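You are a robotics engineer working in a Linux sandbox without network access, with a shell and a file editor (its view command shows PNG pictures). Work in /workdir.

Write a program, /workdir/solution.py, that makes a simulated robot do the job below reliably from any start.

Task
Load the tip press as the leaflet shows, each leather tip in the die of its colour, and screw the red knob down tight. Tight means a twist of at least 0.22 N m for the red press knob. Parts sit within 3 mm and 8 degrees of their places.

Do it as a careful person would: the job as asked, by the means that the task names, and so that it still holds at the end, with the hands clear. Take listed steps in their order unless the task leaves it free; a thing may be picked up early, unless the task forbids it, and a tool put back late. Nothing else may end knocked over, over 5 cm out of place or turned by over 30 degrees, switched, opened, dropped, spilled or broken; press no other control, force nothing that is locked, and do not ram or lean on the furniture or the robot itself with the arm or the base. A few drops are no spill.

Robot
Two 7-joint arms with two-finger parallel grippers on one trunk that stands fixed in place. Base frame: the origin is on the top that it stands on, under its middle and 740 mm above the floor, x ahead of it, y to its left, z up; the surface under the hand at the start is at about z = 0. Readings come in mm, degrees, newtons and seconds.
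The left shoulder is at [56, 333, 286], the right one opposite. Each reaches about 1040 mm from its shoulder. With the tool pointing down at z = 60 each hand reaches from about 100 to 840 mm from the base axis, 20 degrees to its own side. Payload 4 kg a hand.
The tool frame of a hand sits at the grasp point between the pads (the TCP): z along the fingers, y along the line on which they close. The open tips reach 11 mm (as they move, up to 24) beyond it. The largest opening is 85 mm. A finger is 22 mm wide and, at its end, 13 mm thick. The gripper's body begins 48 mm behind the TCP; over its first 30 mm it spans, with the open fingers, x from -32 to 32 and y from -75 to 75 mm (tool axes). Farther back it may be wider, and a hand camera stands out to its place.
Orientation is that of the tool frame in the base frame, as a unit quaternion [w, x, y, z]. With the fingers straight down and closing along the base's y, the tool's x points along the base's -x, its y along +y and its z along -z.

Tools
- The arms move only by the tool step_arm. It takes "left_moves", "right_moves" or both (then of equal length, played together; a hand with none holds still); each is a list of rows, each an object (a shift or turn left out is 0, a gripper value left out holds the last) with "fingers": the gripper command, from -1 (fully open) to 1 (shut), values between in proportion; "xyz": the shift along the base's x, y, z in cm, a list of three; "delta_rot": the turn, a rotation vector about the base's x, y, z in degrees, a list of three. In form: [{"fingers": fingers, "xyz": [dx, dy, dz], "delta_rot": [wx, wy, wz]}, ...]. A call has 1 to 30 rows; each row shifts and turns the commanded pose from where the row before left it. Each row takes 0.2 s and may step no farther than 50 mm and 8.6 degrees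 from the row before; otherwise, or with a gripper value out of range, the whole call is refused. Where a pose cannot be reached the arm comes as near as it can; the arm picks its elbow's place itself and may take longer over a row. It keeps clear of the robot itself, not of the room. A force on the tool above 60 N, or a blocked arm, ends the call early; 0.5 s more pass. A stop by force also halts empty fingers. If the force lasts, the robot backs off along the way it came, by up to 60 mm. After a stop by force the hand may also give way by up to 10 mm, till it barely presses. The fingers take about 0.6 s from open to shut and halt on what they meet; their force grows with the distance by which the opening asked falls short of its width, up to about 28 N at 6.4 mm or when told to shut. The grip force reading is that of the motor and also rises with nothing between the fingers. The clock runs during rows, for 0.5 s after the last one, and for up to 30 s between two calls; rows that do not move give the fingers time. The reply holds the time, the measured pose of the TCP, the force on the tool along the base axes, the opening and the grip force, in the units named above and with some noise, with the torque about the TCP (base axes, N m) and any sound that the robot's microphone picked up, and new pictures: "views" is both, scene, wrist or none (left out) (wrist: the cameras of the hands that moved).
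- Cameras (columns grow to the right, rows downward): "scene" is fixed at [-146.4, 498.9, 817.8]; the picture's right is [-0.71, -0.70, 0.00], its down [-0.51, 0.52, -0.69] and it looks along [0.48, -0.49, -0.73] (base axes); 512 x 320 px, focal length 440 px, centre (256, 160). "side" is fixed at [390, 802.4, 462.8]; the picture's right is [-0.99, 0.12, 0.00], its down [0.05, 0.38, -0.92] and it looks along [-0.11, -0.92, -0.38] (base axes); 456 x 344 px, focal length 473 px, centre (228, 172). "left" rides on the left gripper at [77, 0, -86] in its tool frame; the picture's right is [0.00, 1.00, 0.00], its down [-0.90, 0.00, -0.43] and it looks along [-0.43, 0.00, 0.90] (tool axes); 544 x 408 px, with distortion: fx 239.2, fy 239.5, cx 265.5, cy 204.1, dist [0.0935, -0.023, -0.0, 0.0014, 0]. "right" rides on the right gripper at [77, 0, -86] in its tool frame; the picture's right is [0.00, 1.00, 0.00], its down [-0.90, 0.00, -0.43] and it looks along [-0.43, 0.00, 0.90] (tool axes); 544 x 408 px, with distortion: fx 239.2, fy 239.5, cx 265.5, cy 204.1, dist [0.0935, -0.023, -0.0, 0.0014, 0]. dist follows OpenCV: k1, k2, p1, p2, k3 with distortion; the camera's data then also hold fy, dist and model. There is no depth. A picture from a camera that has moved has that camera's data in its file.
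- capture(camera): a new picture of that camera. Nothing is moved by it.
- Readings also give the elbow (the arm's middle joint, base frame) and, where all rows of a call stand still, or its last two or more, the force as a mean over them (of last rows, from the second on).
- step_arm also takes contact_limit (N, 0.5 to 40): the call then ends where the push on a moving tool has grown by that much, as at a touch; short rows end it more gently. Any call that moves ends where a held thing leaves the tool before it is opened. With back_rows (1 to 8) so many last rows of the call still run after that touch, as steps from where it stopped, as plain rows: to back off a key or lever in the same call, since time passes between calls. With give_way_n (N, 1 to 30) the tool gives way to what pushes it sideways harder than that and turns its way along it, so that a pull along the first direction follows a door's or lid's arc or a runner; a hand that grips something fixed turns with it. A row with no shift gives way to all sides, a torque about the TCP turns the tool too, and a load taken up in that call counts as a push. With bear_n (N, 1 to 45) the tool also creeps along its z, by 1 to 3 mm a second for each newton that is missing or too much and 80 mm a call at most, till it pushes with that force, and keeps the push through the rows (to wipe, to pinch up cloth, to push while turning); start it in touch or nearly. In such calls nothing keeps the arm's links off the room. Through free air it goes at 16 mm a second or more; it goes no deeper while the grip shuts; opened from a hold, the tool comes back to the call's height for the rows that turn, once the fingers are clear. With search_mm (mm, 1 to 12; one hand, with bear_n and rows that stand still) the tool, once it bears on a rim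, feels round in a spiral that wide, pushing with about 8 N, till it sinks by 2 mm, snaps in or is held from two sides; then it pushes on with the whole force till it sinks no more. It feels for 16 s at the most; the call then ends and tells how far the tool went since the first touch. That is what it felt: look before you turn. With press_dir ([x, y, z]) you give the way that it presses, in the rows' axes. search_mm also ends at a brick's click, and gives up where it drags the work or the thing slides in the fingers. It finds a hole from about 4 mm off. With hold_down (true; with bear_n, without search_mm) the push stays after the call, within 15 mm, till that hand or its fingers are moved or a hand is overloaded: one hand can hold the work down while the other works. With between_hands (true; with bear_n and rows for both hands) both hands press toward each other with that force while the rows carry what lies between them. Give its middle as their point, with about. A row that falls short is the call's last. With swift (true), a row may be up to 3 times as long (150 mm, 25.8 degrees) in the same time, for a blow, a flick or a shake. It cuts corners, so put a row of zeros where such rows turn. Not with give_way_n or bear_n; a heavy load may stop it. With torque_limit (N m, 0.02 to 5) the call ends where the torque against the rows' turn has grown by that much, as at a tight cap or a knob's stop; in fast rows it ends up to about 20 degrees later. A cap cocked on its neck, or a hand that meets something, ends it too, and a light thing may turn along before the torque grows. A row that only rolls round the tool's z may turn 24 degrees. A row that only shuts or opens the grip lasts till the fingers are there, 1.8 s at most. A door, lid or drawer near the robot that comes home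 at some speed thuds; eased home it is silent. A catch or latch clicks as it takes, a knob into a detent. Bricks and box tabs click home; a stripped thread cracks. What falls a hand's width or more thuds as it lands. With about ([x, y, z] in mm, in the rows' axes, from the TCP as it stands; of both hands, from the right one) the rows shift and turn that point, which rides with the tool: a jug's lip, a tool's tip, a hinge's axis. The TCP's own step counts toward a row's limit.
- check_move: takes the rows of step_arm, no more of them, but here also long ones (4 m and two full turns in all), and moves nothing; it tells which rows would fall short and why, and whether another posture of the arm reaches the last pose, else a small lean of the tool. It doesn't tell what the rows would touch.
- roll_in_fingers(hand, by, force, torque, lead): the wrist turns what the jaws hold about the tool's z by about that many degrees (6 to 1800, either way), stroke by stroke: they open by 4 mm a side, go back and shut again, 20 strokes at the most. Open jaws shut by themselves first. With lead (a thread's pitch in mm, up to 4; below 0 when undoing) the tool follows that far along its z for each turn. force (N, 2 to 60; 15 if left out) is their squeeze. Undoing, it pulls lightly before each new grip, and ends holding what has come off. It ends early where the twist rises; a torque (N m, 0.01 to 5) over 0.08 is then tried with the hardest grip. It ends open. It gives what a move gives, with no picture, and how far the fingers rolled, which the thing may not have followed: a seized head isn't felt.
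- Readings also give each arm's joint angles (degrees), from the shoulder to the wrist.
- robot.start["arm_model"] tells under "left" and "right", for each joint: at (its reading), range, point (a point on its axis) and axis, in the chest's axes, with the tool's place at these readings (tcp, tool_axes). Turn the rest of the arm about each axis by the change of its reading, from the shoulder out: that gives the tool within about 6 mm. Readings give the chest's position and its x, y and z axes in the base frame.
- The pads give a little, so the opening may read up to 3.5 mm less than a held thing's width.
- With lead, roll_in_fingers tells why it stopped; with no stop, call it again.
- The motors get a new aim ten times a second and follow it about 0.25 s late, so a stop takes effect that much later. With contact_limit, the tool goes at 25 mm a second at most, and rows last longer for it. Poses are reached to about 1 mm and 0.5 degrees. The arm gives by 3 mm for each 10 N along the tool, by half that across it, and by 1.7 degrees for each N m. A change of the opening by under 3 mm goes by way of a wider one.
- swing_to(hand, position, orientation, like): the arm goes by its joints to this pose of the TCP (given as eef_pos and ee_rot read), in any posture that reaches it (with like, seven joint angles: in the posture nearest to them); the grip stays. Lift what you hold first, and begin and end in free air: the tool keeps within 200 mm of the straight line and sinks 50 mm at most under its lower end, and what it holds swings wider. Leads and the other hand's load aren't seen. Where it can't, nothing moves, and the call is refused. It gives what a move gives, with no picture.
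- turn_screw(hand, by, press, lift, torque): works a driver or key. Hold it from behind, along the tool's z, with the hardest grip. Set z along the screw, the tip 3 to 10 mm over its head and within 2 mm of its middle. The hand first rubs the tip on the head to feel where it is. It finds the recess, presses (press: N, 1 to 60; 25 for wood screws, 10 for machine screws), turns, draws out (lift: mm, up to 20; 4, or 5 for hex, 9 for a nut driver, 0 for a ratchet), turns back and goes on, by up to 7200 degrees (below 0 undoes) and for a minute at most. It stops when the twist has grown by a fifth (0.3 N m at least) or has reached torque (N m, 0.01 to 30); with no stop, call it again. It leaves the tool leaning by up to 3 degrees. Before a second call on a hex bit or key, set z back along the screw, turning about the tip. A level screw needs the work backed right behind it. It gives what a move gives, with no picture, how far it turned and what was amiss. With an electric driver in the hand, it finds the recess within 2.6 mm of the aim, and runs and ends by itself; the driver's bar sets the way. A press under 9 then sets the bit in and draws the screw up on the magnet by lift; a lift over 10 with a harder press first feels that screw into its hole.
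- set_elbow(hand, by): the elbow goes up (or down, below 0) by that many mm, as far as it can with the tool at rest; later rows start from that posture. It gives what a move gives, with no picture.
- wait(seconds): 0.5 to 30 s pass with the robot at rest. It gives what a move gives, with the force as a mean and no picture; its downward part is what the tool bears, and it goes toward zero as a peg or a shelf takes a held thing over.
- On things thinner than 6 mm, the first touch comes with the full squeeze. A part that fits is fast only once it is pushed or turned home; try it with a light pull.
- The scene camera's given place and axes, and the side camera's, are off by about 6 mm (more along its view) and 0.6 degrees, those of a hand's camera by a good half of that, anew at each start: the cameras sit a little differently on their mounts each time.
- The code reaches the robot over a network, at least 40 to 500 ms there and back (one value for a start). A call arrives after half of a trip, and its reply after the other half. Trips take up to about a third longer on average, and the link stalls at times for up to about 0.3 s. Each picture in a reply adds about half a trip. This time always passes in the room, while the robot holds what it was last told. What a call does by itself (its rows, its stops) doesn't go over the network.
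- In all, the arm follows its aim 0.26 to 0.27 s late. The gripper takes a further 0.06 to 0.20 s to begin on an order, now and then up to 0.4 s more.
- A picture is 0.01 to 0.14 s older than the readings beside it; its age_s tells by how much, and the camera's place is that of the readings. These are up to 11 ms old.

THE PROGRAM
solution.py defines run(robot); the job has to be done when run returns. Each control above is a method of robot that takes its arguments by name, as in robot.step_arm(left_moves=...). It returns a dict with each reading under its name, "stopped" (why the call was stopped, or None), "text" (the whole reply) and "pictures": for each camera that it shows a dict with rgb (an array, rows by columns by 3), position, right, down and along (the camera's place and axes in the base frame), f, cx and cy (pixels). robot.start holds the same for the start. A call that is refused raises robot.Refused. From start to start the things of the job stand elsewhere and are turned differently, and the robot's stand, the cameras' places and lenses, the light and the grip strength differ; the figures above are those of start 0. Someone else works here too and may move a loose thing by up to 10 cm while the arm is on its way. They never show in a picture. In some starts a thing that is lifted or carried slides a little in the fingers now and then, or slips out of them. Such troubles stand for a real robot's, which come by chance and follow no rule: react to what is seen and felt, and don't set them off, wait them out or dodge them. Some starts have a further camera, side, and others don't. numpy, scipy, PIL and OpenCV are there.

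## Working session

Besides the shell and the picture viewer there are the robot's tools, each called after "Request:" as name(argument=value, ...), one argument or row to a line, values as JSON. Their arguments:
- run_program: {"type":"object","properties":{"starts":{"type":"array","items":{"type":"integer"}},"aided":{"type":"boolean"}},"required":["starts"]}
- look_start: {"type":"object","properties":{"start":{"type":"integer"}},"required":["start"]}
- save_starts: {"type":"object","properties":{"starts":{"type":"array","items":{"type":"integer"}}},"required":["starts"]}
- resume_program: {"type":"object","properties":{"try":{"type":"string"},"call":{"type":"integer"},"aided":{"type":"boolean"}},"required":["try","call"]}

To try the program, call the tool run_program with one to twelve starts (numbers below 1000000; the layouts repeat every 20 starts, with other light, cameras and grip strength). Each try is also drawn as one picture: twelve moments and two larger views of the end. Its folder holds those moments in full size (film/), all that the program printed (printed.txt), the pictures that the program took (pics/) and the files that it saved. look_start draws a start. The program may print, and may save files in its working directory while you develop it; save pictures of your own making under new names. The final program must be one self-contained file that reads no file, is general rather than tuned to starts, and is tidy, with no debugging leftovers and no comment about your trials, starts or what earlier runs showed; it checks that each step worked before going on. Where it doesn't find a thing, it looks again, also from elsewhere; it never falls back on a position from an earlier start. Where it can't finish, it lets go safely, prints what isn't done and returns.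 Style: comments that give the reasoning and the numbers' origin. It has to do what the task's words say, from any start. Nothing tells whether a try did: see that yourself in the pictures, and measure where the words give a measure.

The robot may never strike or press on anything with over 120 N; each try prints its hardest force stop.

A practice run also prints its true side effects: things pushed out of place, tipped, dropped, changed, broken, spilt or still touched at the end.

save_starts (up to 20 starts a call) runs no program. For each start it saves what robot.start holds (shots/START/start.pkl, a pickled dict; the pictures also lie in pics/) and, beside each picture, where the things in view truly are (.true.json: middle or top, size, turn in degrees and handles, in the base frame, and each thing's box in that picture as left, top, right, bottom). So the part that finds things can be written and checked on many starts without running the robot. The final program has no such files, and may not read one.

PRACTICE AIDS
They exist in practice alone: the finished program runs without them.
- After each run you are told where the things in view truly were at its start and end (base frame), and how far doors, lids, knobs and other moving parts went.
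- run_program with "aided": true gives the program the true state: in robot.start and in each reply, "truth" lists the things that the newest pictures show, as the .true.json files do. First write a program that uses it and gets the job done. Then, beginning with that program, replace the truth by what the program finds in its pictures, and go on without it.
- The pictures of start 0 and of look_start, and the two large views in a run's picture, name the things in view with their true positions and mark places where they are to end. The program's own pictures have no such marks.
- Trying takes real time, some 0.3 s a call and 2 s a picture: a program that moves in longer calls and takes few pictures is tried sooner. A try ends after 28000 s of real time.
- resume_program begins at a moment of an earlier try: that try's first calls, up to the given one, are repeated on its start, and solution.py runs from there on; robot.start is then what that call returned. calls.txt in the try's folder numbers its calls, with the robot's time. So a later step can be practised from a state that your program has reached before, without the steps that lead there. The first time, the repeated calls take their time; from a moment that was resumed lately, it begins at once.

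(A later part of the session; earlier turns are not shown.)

View /workdir/pics/a.png

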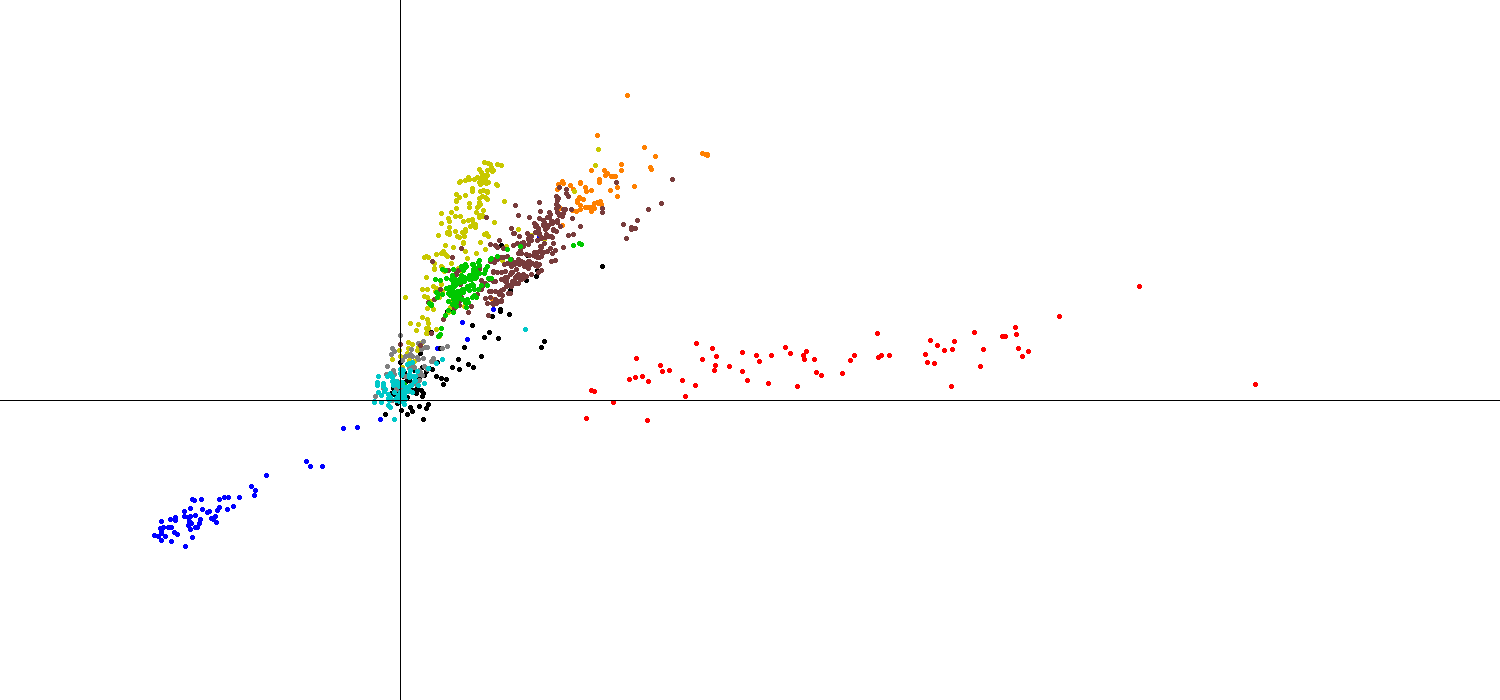

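```bash
cd /workdir; ls; ls dev runs
```

```text
dev
dumplog.py
explore_lib.py
mont.py
pics
runs
shots
solution.py
start0
truthlist.py
dev:
S0.pkl
arm0.py
data.py
fit0.py
fit1.py
kin.py
t_col.py
t_kin.py

runs:
002_start0
003_start0
004_start0
005_start0
006_start0
007_start0
008_start11
008_start5
009_start20
009_start21
009_start22
009_start23
009_start24
009_start26
009_start27
009_start28
009_start29
010_start30
010_start32
010_start33
010_start34
010_start35
010_start36
010_start37
010_start38
010_start39
```

```bash
cd /workdir; cat dev/kin.py; cat dev/data.py; cat solution.py; cat explore_lib.py
```

```text
import numpy as np
from scipy.spatial.transform import Rotation
def turn(v): return Rotation.from_rotvec(np.radians(v)).as_matrix()
def turn_vector(R): return np.degrees(Rotation.from_matrix(R).as_rotvec())
class Kinematics:
    def __init__(self, model, chest):
        self.at = np.radians(model["at"])
        self.range = np.radians(model["range"])
        self.axes = np.array(model["axis"]); self.axes /= np.linalg.norm(self.axes, axis=1)[:, None]
        self.points = np.array(model["point"]) + chest
        self.tcp = np.array(model["tcp"]) + chest
        self.tool = Rotation.from_matrix(np.array(model["tool_axes"]).T).as_matrix()
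        self.cross = np.array([np.cross(np.eye(3), a) for a in self.axes])
    def forward(self, q):
        n = len(q)
        R, t = np.tile(np.eye(3), (n, 1, 1)), np.zeros((n, 3))
        points, axes = np.empty((n, 7, 3)), np.empty((n, 7, 3))
        for j, K in enumerate(self.cross):
            points[:, j], axes[:, j] = R @ self.points[j] + t, R @ self.axes[j]
            a = (q[:, j] - self.at[j])[:, None, None]
            R = R @ (np.eye(3) + np.sin(a) * K + (1 - np.cos(a)) * (K @ K))
            t = points[:, j] - R @ self.points[j]
        return R @ self.tcp + t, R @ self.tool, points, axes
    def solve(self, p, R, seed=None):
        n=len(p)
        if seed is None:
            to = p - 310 * R[:, :, 2] - self.points[1]
            q = np.tile(np.radians([0., 30, 0, 95, 0, 55, 0]), (n, 1))
            q[:, 0] = np.arctan2(to[:, 1], to[:, 0]) * self.axes[0, 2]
            E=np.swapaxes(self.forward(q)[1],1,2)@R
            q[:,6]=np.arctan2(E[:,1,0]-E[:,0,1],E[:,0,0]+E[:,1,1])*(self.axes[6]@self.tool[:,2])
        else: q=seed.copy()
        for it in range(16):
            p1, R1, points, axes = self.forward(q)
            err = np.c_[(p - p1) / 300, Rotation.from_matrix(R @ np.swapaxes(R1, 1, 2)).as_rotvec()]
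            J = np.concatenate([np.cross(axes, p1[:, None] - points) / 300, axes], 2).swapaxes(1, 2)
            pull = np.zeros_like(q)
            if seed is None and it < 12:
                pull[:, 2], pull[:, 4] = -.5 * q[:, 2], -.1 * q[:, 4]
            rest = err - (J @ pull[..., None])[..., 0]
            step = pull + (J.swapaxes(1, 2) @ np.linalg.solve(J @ J.swapaxes(1, 2) + 1e-3 * np.eye(6), rest[..., None]))[..., 0]
            q += step / np.maximum(1, np.abs(step).max(1, keepdims=True) / .5)
        if seed is None: q[:,6]=(q[:,6]+np.pi)%(2*np.pi)-np.pi
        margin=np.degrees(np.minimum(q-self.range[:,0],self.range[:,1]-q).min(1))
        return q,np.where(np.linalg.norm(err,axis=1)<.005,margin,-99)
import pickle,glob,json,numpy as np
def truth(s):
    th={}
    for f in glob.glob(f'/workdir/shots/{s%20}/pics/*.true.json'):
        for t in json.load(open(f))['things']: th[(t['name'],tuple(t['centre']))]=t
    out=list(th.values())
    if s%20==17: out.append(dict(name='black leather tip',centre=[135,-80,4],tilt=0,yaw=0))
    return out
def surveys():
    for d in sorted(glob.glob('/workdir/runs/008_*')+glob.glob('/workdir/runs/009_*')+glob.glob('/workdir/runs/010_*'),key=lambda d:int(d.split('start')[1])%20):
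        yield int(d.split('start')[1]),[r for t,r in pickle.load(open(d+'/log.pkl','rb')) if t=='survey']
print=lambda *a,**k:None
import numpy as np, cv2, pickle
from scipy.spatial.transform import Rotation as Rot
def Rq(q): return Rot.from_quat([q[1],q[2],q[3],q[0]]).as_matrix()
def qR(R):
    q=Rot.from_matrix(R).as_quat(); return [float(q[3]),float(q[0]),float(q[1]),float(q[2])]
DOWN=np.diag([-1.,1,-1])
def rv(v): return Rot.from_rotvec(np.radians(v)).as_matrix()
def ori(yaw,lean=0): return rv([0,0,yaw])@rv([0,lean,0])@DOWN
class A:
    def __init__(s,robot):
        s.r=robot; s.last=robot.start; s.log=[]
        s.p={h:np.array(robot.start[h+'_eef_pos']) for h in('left','right')}
        s.R={h:Rq(robot.start[h+'_ee_rot']) for h in('left','right')}
    def rows(s,h,p,R,step=40):
        d=p-s.p[h]; w=np.degrees(Rot.from_matrix(R@s.R[h].T).as_rotvec())
        n=max(1,int(np.ceil(max(np.linalg.norm(d)/step,np.linalg.norm(w)/8))))
        return [{'xyz':list(d/n/10),'delta_rot':list(w/n)} for _ in range(n)]
    def go(s,h,p,R=None,step=40,f=None,views='none',hold=0,tag='',**k):
        R=s.R[h] if R is None else R
        p=np.array(p,float)
        rows=s.rows(h,p,R,step)+[{'xyz':[0,0,0]} for _ in range(hold)]
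        if f is not None: rows[0]['fingers']=f
        while rows:
            a,rows=rows[:30],rows[30:]
            s.last=s.r.step_arm(**{h+'_moves':a},views=views if not rows else 'none',**k)
        s.p[h]=p; s.R[h]=R
        q=np.array(s.last[h+'_eef_pos'])
        if s.last['stopped'] or np.linalg.norm(q-p)>6: s.sync(h)
        s.show(h,tag,p)
        if s.last.get('pictures'): s.log.append((tag,s.last))
        return s.last
    def sync(s,h):
        s.p[h]=np.array(s.last[h+'_eef_pos']); s.R[h]=Rq(s.last[h+'_ee_rot'])
    def show(s,h,tag='',p=None):
        l=s.last
        print(tag,h[0],l['t'],None if p is None else np.round(p,1),'->',l[h+'_eef_pos'],l['stopped'] or '',l[h+'_joint angles'],'F',l[h+'_ft_force'],'w',l[h+'_gripper_width'],l[h+'_grip_force'])
    def look(s,h,target,dist,R,tag=''):
        cam=np.array([77,0,-86.]); al=np.array([-0.43,0,0.903])
        return s.go(h,np.array(target)-R@al*dist-R@cam,R,views='wrist',hold=3,tag=tag)
    def cap(s,c,tag=''):
        s.last=s.r.capture(camera=c); s.log.append((tag,s.last)); return s.last
    def save(s): pickle.dump(s.log,open('log.pkl','wb'))
import numpy as np
from scipy.spatial.transform import Rotation
def turn(v): return Rotation.from_rotvec(np.radians(v)).as_matrix()
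def turn_vector(R): return np.degrees(Rotation.from_matrix(R).as_rotvec())
class Kinematics:
    def __init__(self, model, chest):
        self.at = np.radians(model["at"])
        self.range = np.radians(model["range"])
        self.axes = np.array(model["axis"]); self.axes /= np.linalg.norm(self.axes, axis=1)[:, None]
        self.points = np.array(model["point"]) + chest
        self.tcp = np.array(model["tcp"]) + chest
        self.tool = Rotation.from_matrix(np.array(model["tool_axes"]).T).as_matrix()
        self.cross = np.array([np.cross(np.eye(3), a) for a in self.axes])
    def forward(self, q):
        n = len(q)
        R, t = np.tile(np.eye(3), (n, 1, 1)), np.zeros((n, 3))
        points, axes = np.empty((n, 7, 3)), np.empty((n, 7, 3))
        for j, K in enumerate(self.cross):
            points[:, j], axes[:, j] = R @ self.points[j] + t, R @ self.axes[j]
            a = (q[:, j] - self.at[j])[:, None, None]
            R = R @ (np.eye(3) + np.sin(a) * K + (1 - np.cos(a)) * (K @ K))
            t = points[:, j] - R @ self.points[j]
        return R @ self.tcp + t, R @ self.tool, points, axes
    def solve(self, p, R, seed=None):
        n=len(p)
        if seed is None:
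            to = p - 310 * R[:, :, 2] - self.points[1]
            q = np.tile(np.radians([0., 30, 0, 95, 0, 55, 0]), (n, 1))
            q[:, 0] = np.arctan2(to[:, 1], to[:, 0]) * self.axes[0, 2]
            E=np.swapaxes(self.forward(q)[1],1,2)@R
            q[:,6]=np.arctan2(E[:,1,0]-E[:,0,1],E[:,0,0]+E[:,1,1])*(self.axes[6]@self.tool[:,2])
        else: q=seed.copy()
        for it in range(16):
            p1, R1, points, axes = self.forward(q)
            err = np.c_[(p - p1) / 300, Rotation.from_matrix(R @ np.swapaxes(R1, 1, 2)).as_rotvec()]
            J = np.concatenate([np.cross(axes, p1[:, None] - points) / 300, axes], 2).swapaxes(1, 2)
            pull = np.zeros_like(q)
            if seed is None and it < 12:
                pull[:, 2], pull[:, 4] = -.5 * q[:, 2], -.1 * q[:, 4]
            rest = err - (J @ pull[..., None])[..., 0]
            step = pull + (J.swapaxes(1, 2) @ np.linalg.solve(J @ J.swapaxes(1, 2) + 1e-3 * np.eye(6), rest[..., None]))[..., 0]
            q += step / np.maximum(1, np.abs(step).max(1, keepdims=True) / .5)
        if seed is None: q[:,6]=(q[:,6]+np.pi)%(2*np.pi)-np.pi
        margin=np.degrees(np.minimum(q-self.range[:,0],self.range[:,1]-q).min(1))
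        return q,np.where(np.linalg.norm(err,axis=1)<.005,margin,-99)
class Hand:
    def __init__(s,robot,h,log):
        s.r=robot;s.h=h;s.K=Kinematics(robot.start['arm_model'][h],np.array(robot.start['chest position']));s.last=robot.start;s.log=log
    p=property(lambda s:np.array(s.last[s.h+'_eef_pos']))
    R=property(lambda s:Rq(s.last[s.h+'_ee_rot']))
    q=property(lambda s:np.array(s.last[s.h+'_joint angles']))
    def show(s,tag,p=None,R=None):
        l=s.last;h=s.h
        print(tag,h[0],l['t'],s.p,'err',None if p is None else np.round(s.p-p,1),None if R is None else np.round(turn_vector(s.R@R.T),1),l['stopped'] or '','F',l[h+'_ft_force'],'w',l[h+'_gripper_width'],l[h+'_grip_force'],l.get('sound',''))
    def swing(s,p,R,tag='swing'):
        q,m=s.K.solve(np.array([p],float),np.array([R]))
        s.last=s.r.swing_to(hand=s.h,position=[float(v) for v in p],orientation=qR(R),like=[float(v) for v in np.degrees(q[0])])
        s.show(tag,p,R); print('    like',np.degrees(q[0]).round(),s.q)
    def go(s,p,R=None,tag='go',step=30,hold=0,**k):
        p=np.array(p,float);d=p-s.p;w=np.zeros(3) if R is None else turn_vector(R@s.R.T)
        n=max(1,int(np.ceil(max(np.linalg.norm(d)/step,np.linalg.norm(w)/8))))
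        rows=[{'xyz':list(d/n/10),'delta_rot':list(w/n)}]*n+[{'xyz':[0,0,0]}]*hold
        s.last=s.r.step_arm(**{s.h+'_moves':rows},**k); s.show(tag,p,R)
    def grip(s,w,n=1):
        s.last=s.r.step_arm(**{s.h+'_moves':[{'fingers':1-w/42.5}]*n}); s.show('grip%g'%w)
    def cap(s,tag):
        s.log.append((tag,{**s.last,**s.r.capture(camera=s.h)}))
    def text(s): print('   TEXT',[l for l in s.last['text'].split('\n') if not l.startswith(('left_','right_','chest','truth'))])
    def best(s,p,yaws):
        q,m=s.K.solve(np.tile(np.array(p,float),(len(yaws),1)),np.array([ori(y) for y in yaws]))
        return [ori(y) for y,k in zip(yaws,m) if k>=min(15,m.max())][0]
def run(robot):
    log=[];L=Hand(robot,'left',log);H=Hand(robot,'right',log)
    try:
        for h,s in ((L,1),(H,-1)):
            h.go([h.p[0]-40,h.p[1],max(340,h.p[2])])
        for h,s in ((L,1),(H,-1)):
            h.go([340,s*430,300],ori(s*50),step=45)
        for h,s in ((L,1),(H,-1)):
            for p,yaw,lean in (([357,250,230],0,0),([357,50,230],0,0),([263,60,210],0,25),([263,230,210],0,25)):
                h.go([p[0],s*p[1],p[2]],ori(s*yaw,lean),hold=2,views='wrist',step=45);log.append(('survey',h.last));print(h.q)
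            h.go([340,s*430,300],ori(s*50),step=45)
        if 0:
            for h,s in ((L,1),(H,-1)):
                h.swing([300,s*200,330],ori(s*45,-60));h.cap('room')
                h.swing([330,s*100,330],ori(s*70,-60));h.cap('room')
                h.swing([340,s*430,300],ori(s*50))
    finally: pickle.dump(log,open('log.pkl','wb'))
import numpy as np, cv2, pickle
from scipy.spatial.transform import Rotation as Rot
def Rq(q): return Rot.from_quat([q[1],q[2],q[3],q[0]]).as_matrix()
def qR(R):
    q=Rot.from_matrix(R).as_quat(); return [float(q[3]),float(q[0]),float(q[1]),float(q[2])]
DOWN=np.diag([-1.,1,-1])
def rv(v): return Rot.from_rotvec(np.radians(v)).as_matrix()
def ori(yaw,lean=0): return rv([0,0,yaw])@rv([0,lean,0])@DOWN
class A:
    def __init__(s,robot):
        s.r=robot; s.last=robot.start; s.log=[]
        s.p={h:np.array(robot.start[h+'_eef_pos']) for h in('left','right')}
        s.R={h:Rq(robot.start[h+'_ee_rot']) for h in('left','right')}
    def rows(s,h,p,R,step=40):
        d=p-s.p[h]; w=np.degrees(Rot.from_matrix(R@s.R[h].T).as_rotvec())
        n=max(1,int(np.ceil(max(np.linalg.norm(d)/step,np.linalg.norm(w)/8))))
        return [{'xyz':list(d/n/10),'delta_rot':list(w/n)} for _ in range(n)]
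    def go(s,h,p,R=None,step=40,f=None,views='none',hold=0,tag='',**k):
        R=s.R[h] if R is None else R
        p=np.array(p,float)
        rows=s.rows(h,p,R,step)+[{'xyz':[0,0,0]} for _ in range(hold)]
        if f is not None: rows[0]['fingers']=f
        while rows:
            a,rows=rows[:30],rows[30:]
            s.last=s.r.step_arm(**{h+'_moves':a},views=views if not rows else 'none',**k)
        s.p[h]=p; s.R[h]=R
        q=np.array(s.last[h+'_eef_pos'])
        if s.last['stopped'] or np.linalg.norm(q-p)>6: s.sync(h)
        s.show(h,tag,p)
        if s.last.get('pictures'): s.log.append((tag,s.last))
        return s.last
    def sync(s,h):
        s.p[h]=np.array(s.last[h+'_eef_pos']); s.R[h]=Rq(s.last[h+'_ee_rot'])
    def show(s,h,tag='',p=None):
        l=s.last
        print(tag,h[0],l['t'],None if p is None else np.round(p,1),'->',l[h+'_eef_pos'],l['stopped'] or '',l[h+'_joint angles'],'F',l[h+'_ft_force'],'w',l[h+'_gripper_width'],l[h+'_grip_force'])
    def look(s,h,target,dist,R,tag=''):
        cam=np.array([77,0,-86.]); al=np.array([-0.43,0,0.903])
        return s.go(h,np.array(target)-R@al*dist-R@cam,R,views='wrist',hold=3,tag=tag)
    def cap(s,c,tag=''):
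        s.last=s.r.capture(camera=c); s.log.append((tag,s.last)); return s.last
    def save(s): pickle.dump(s.log,open('log.pkl','wb'))
```

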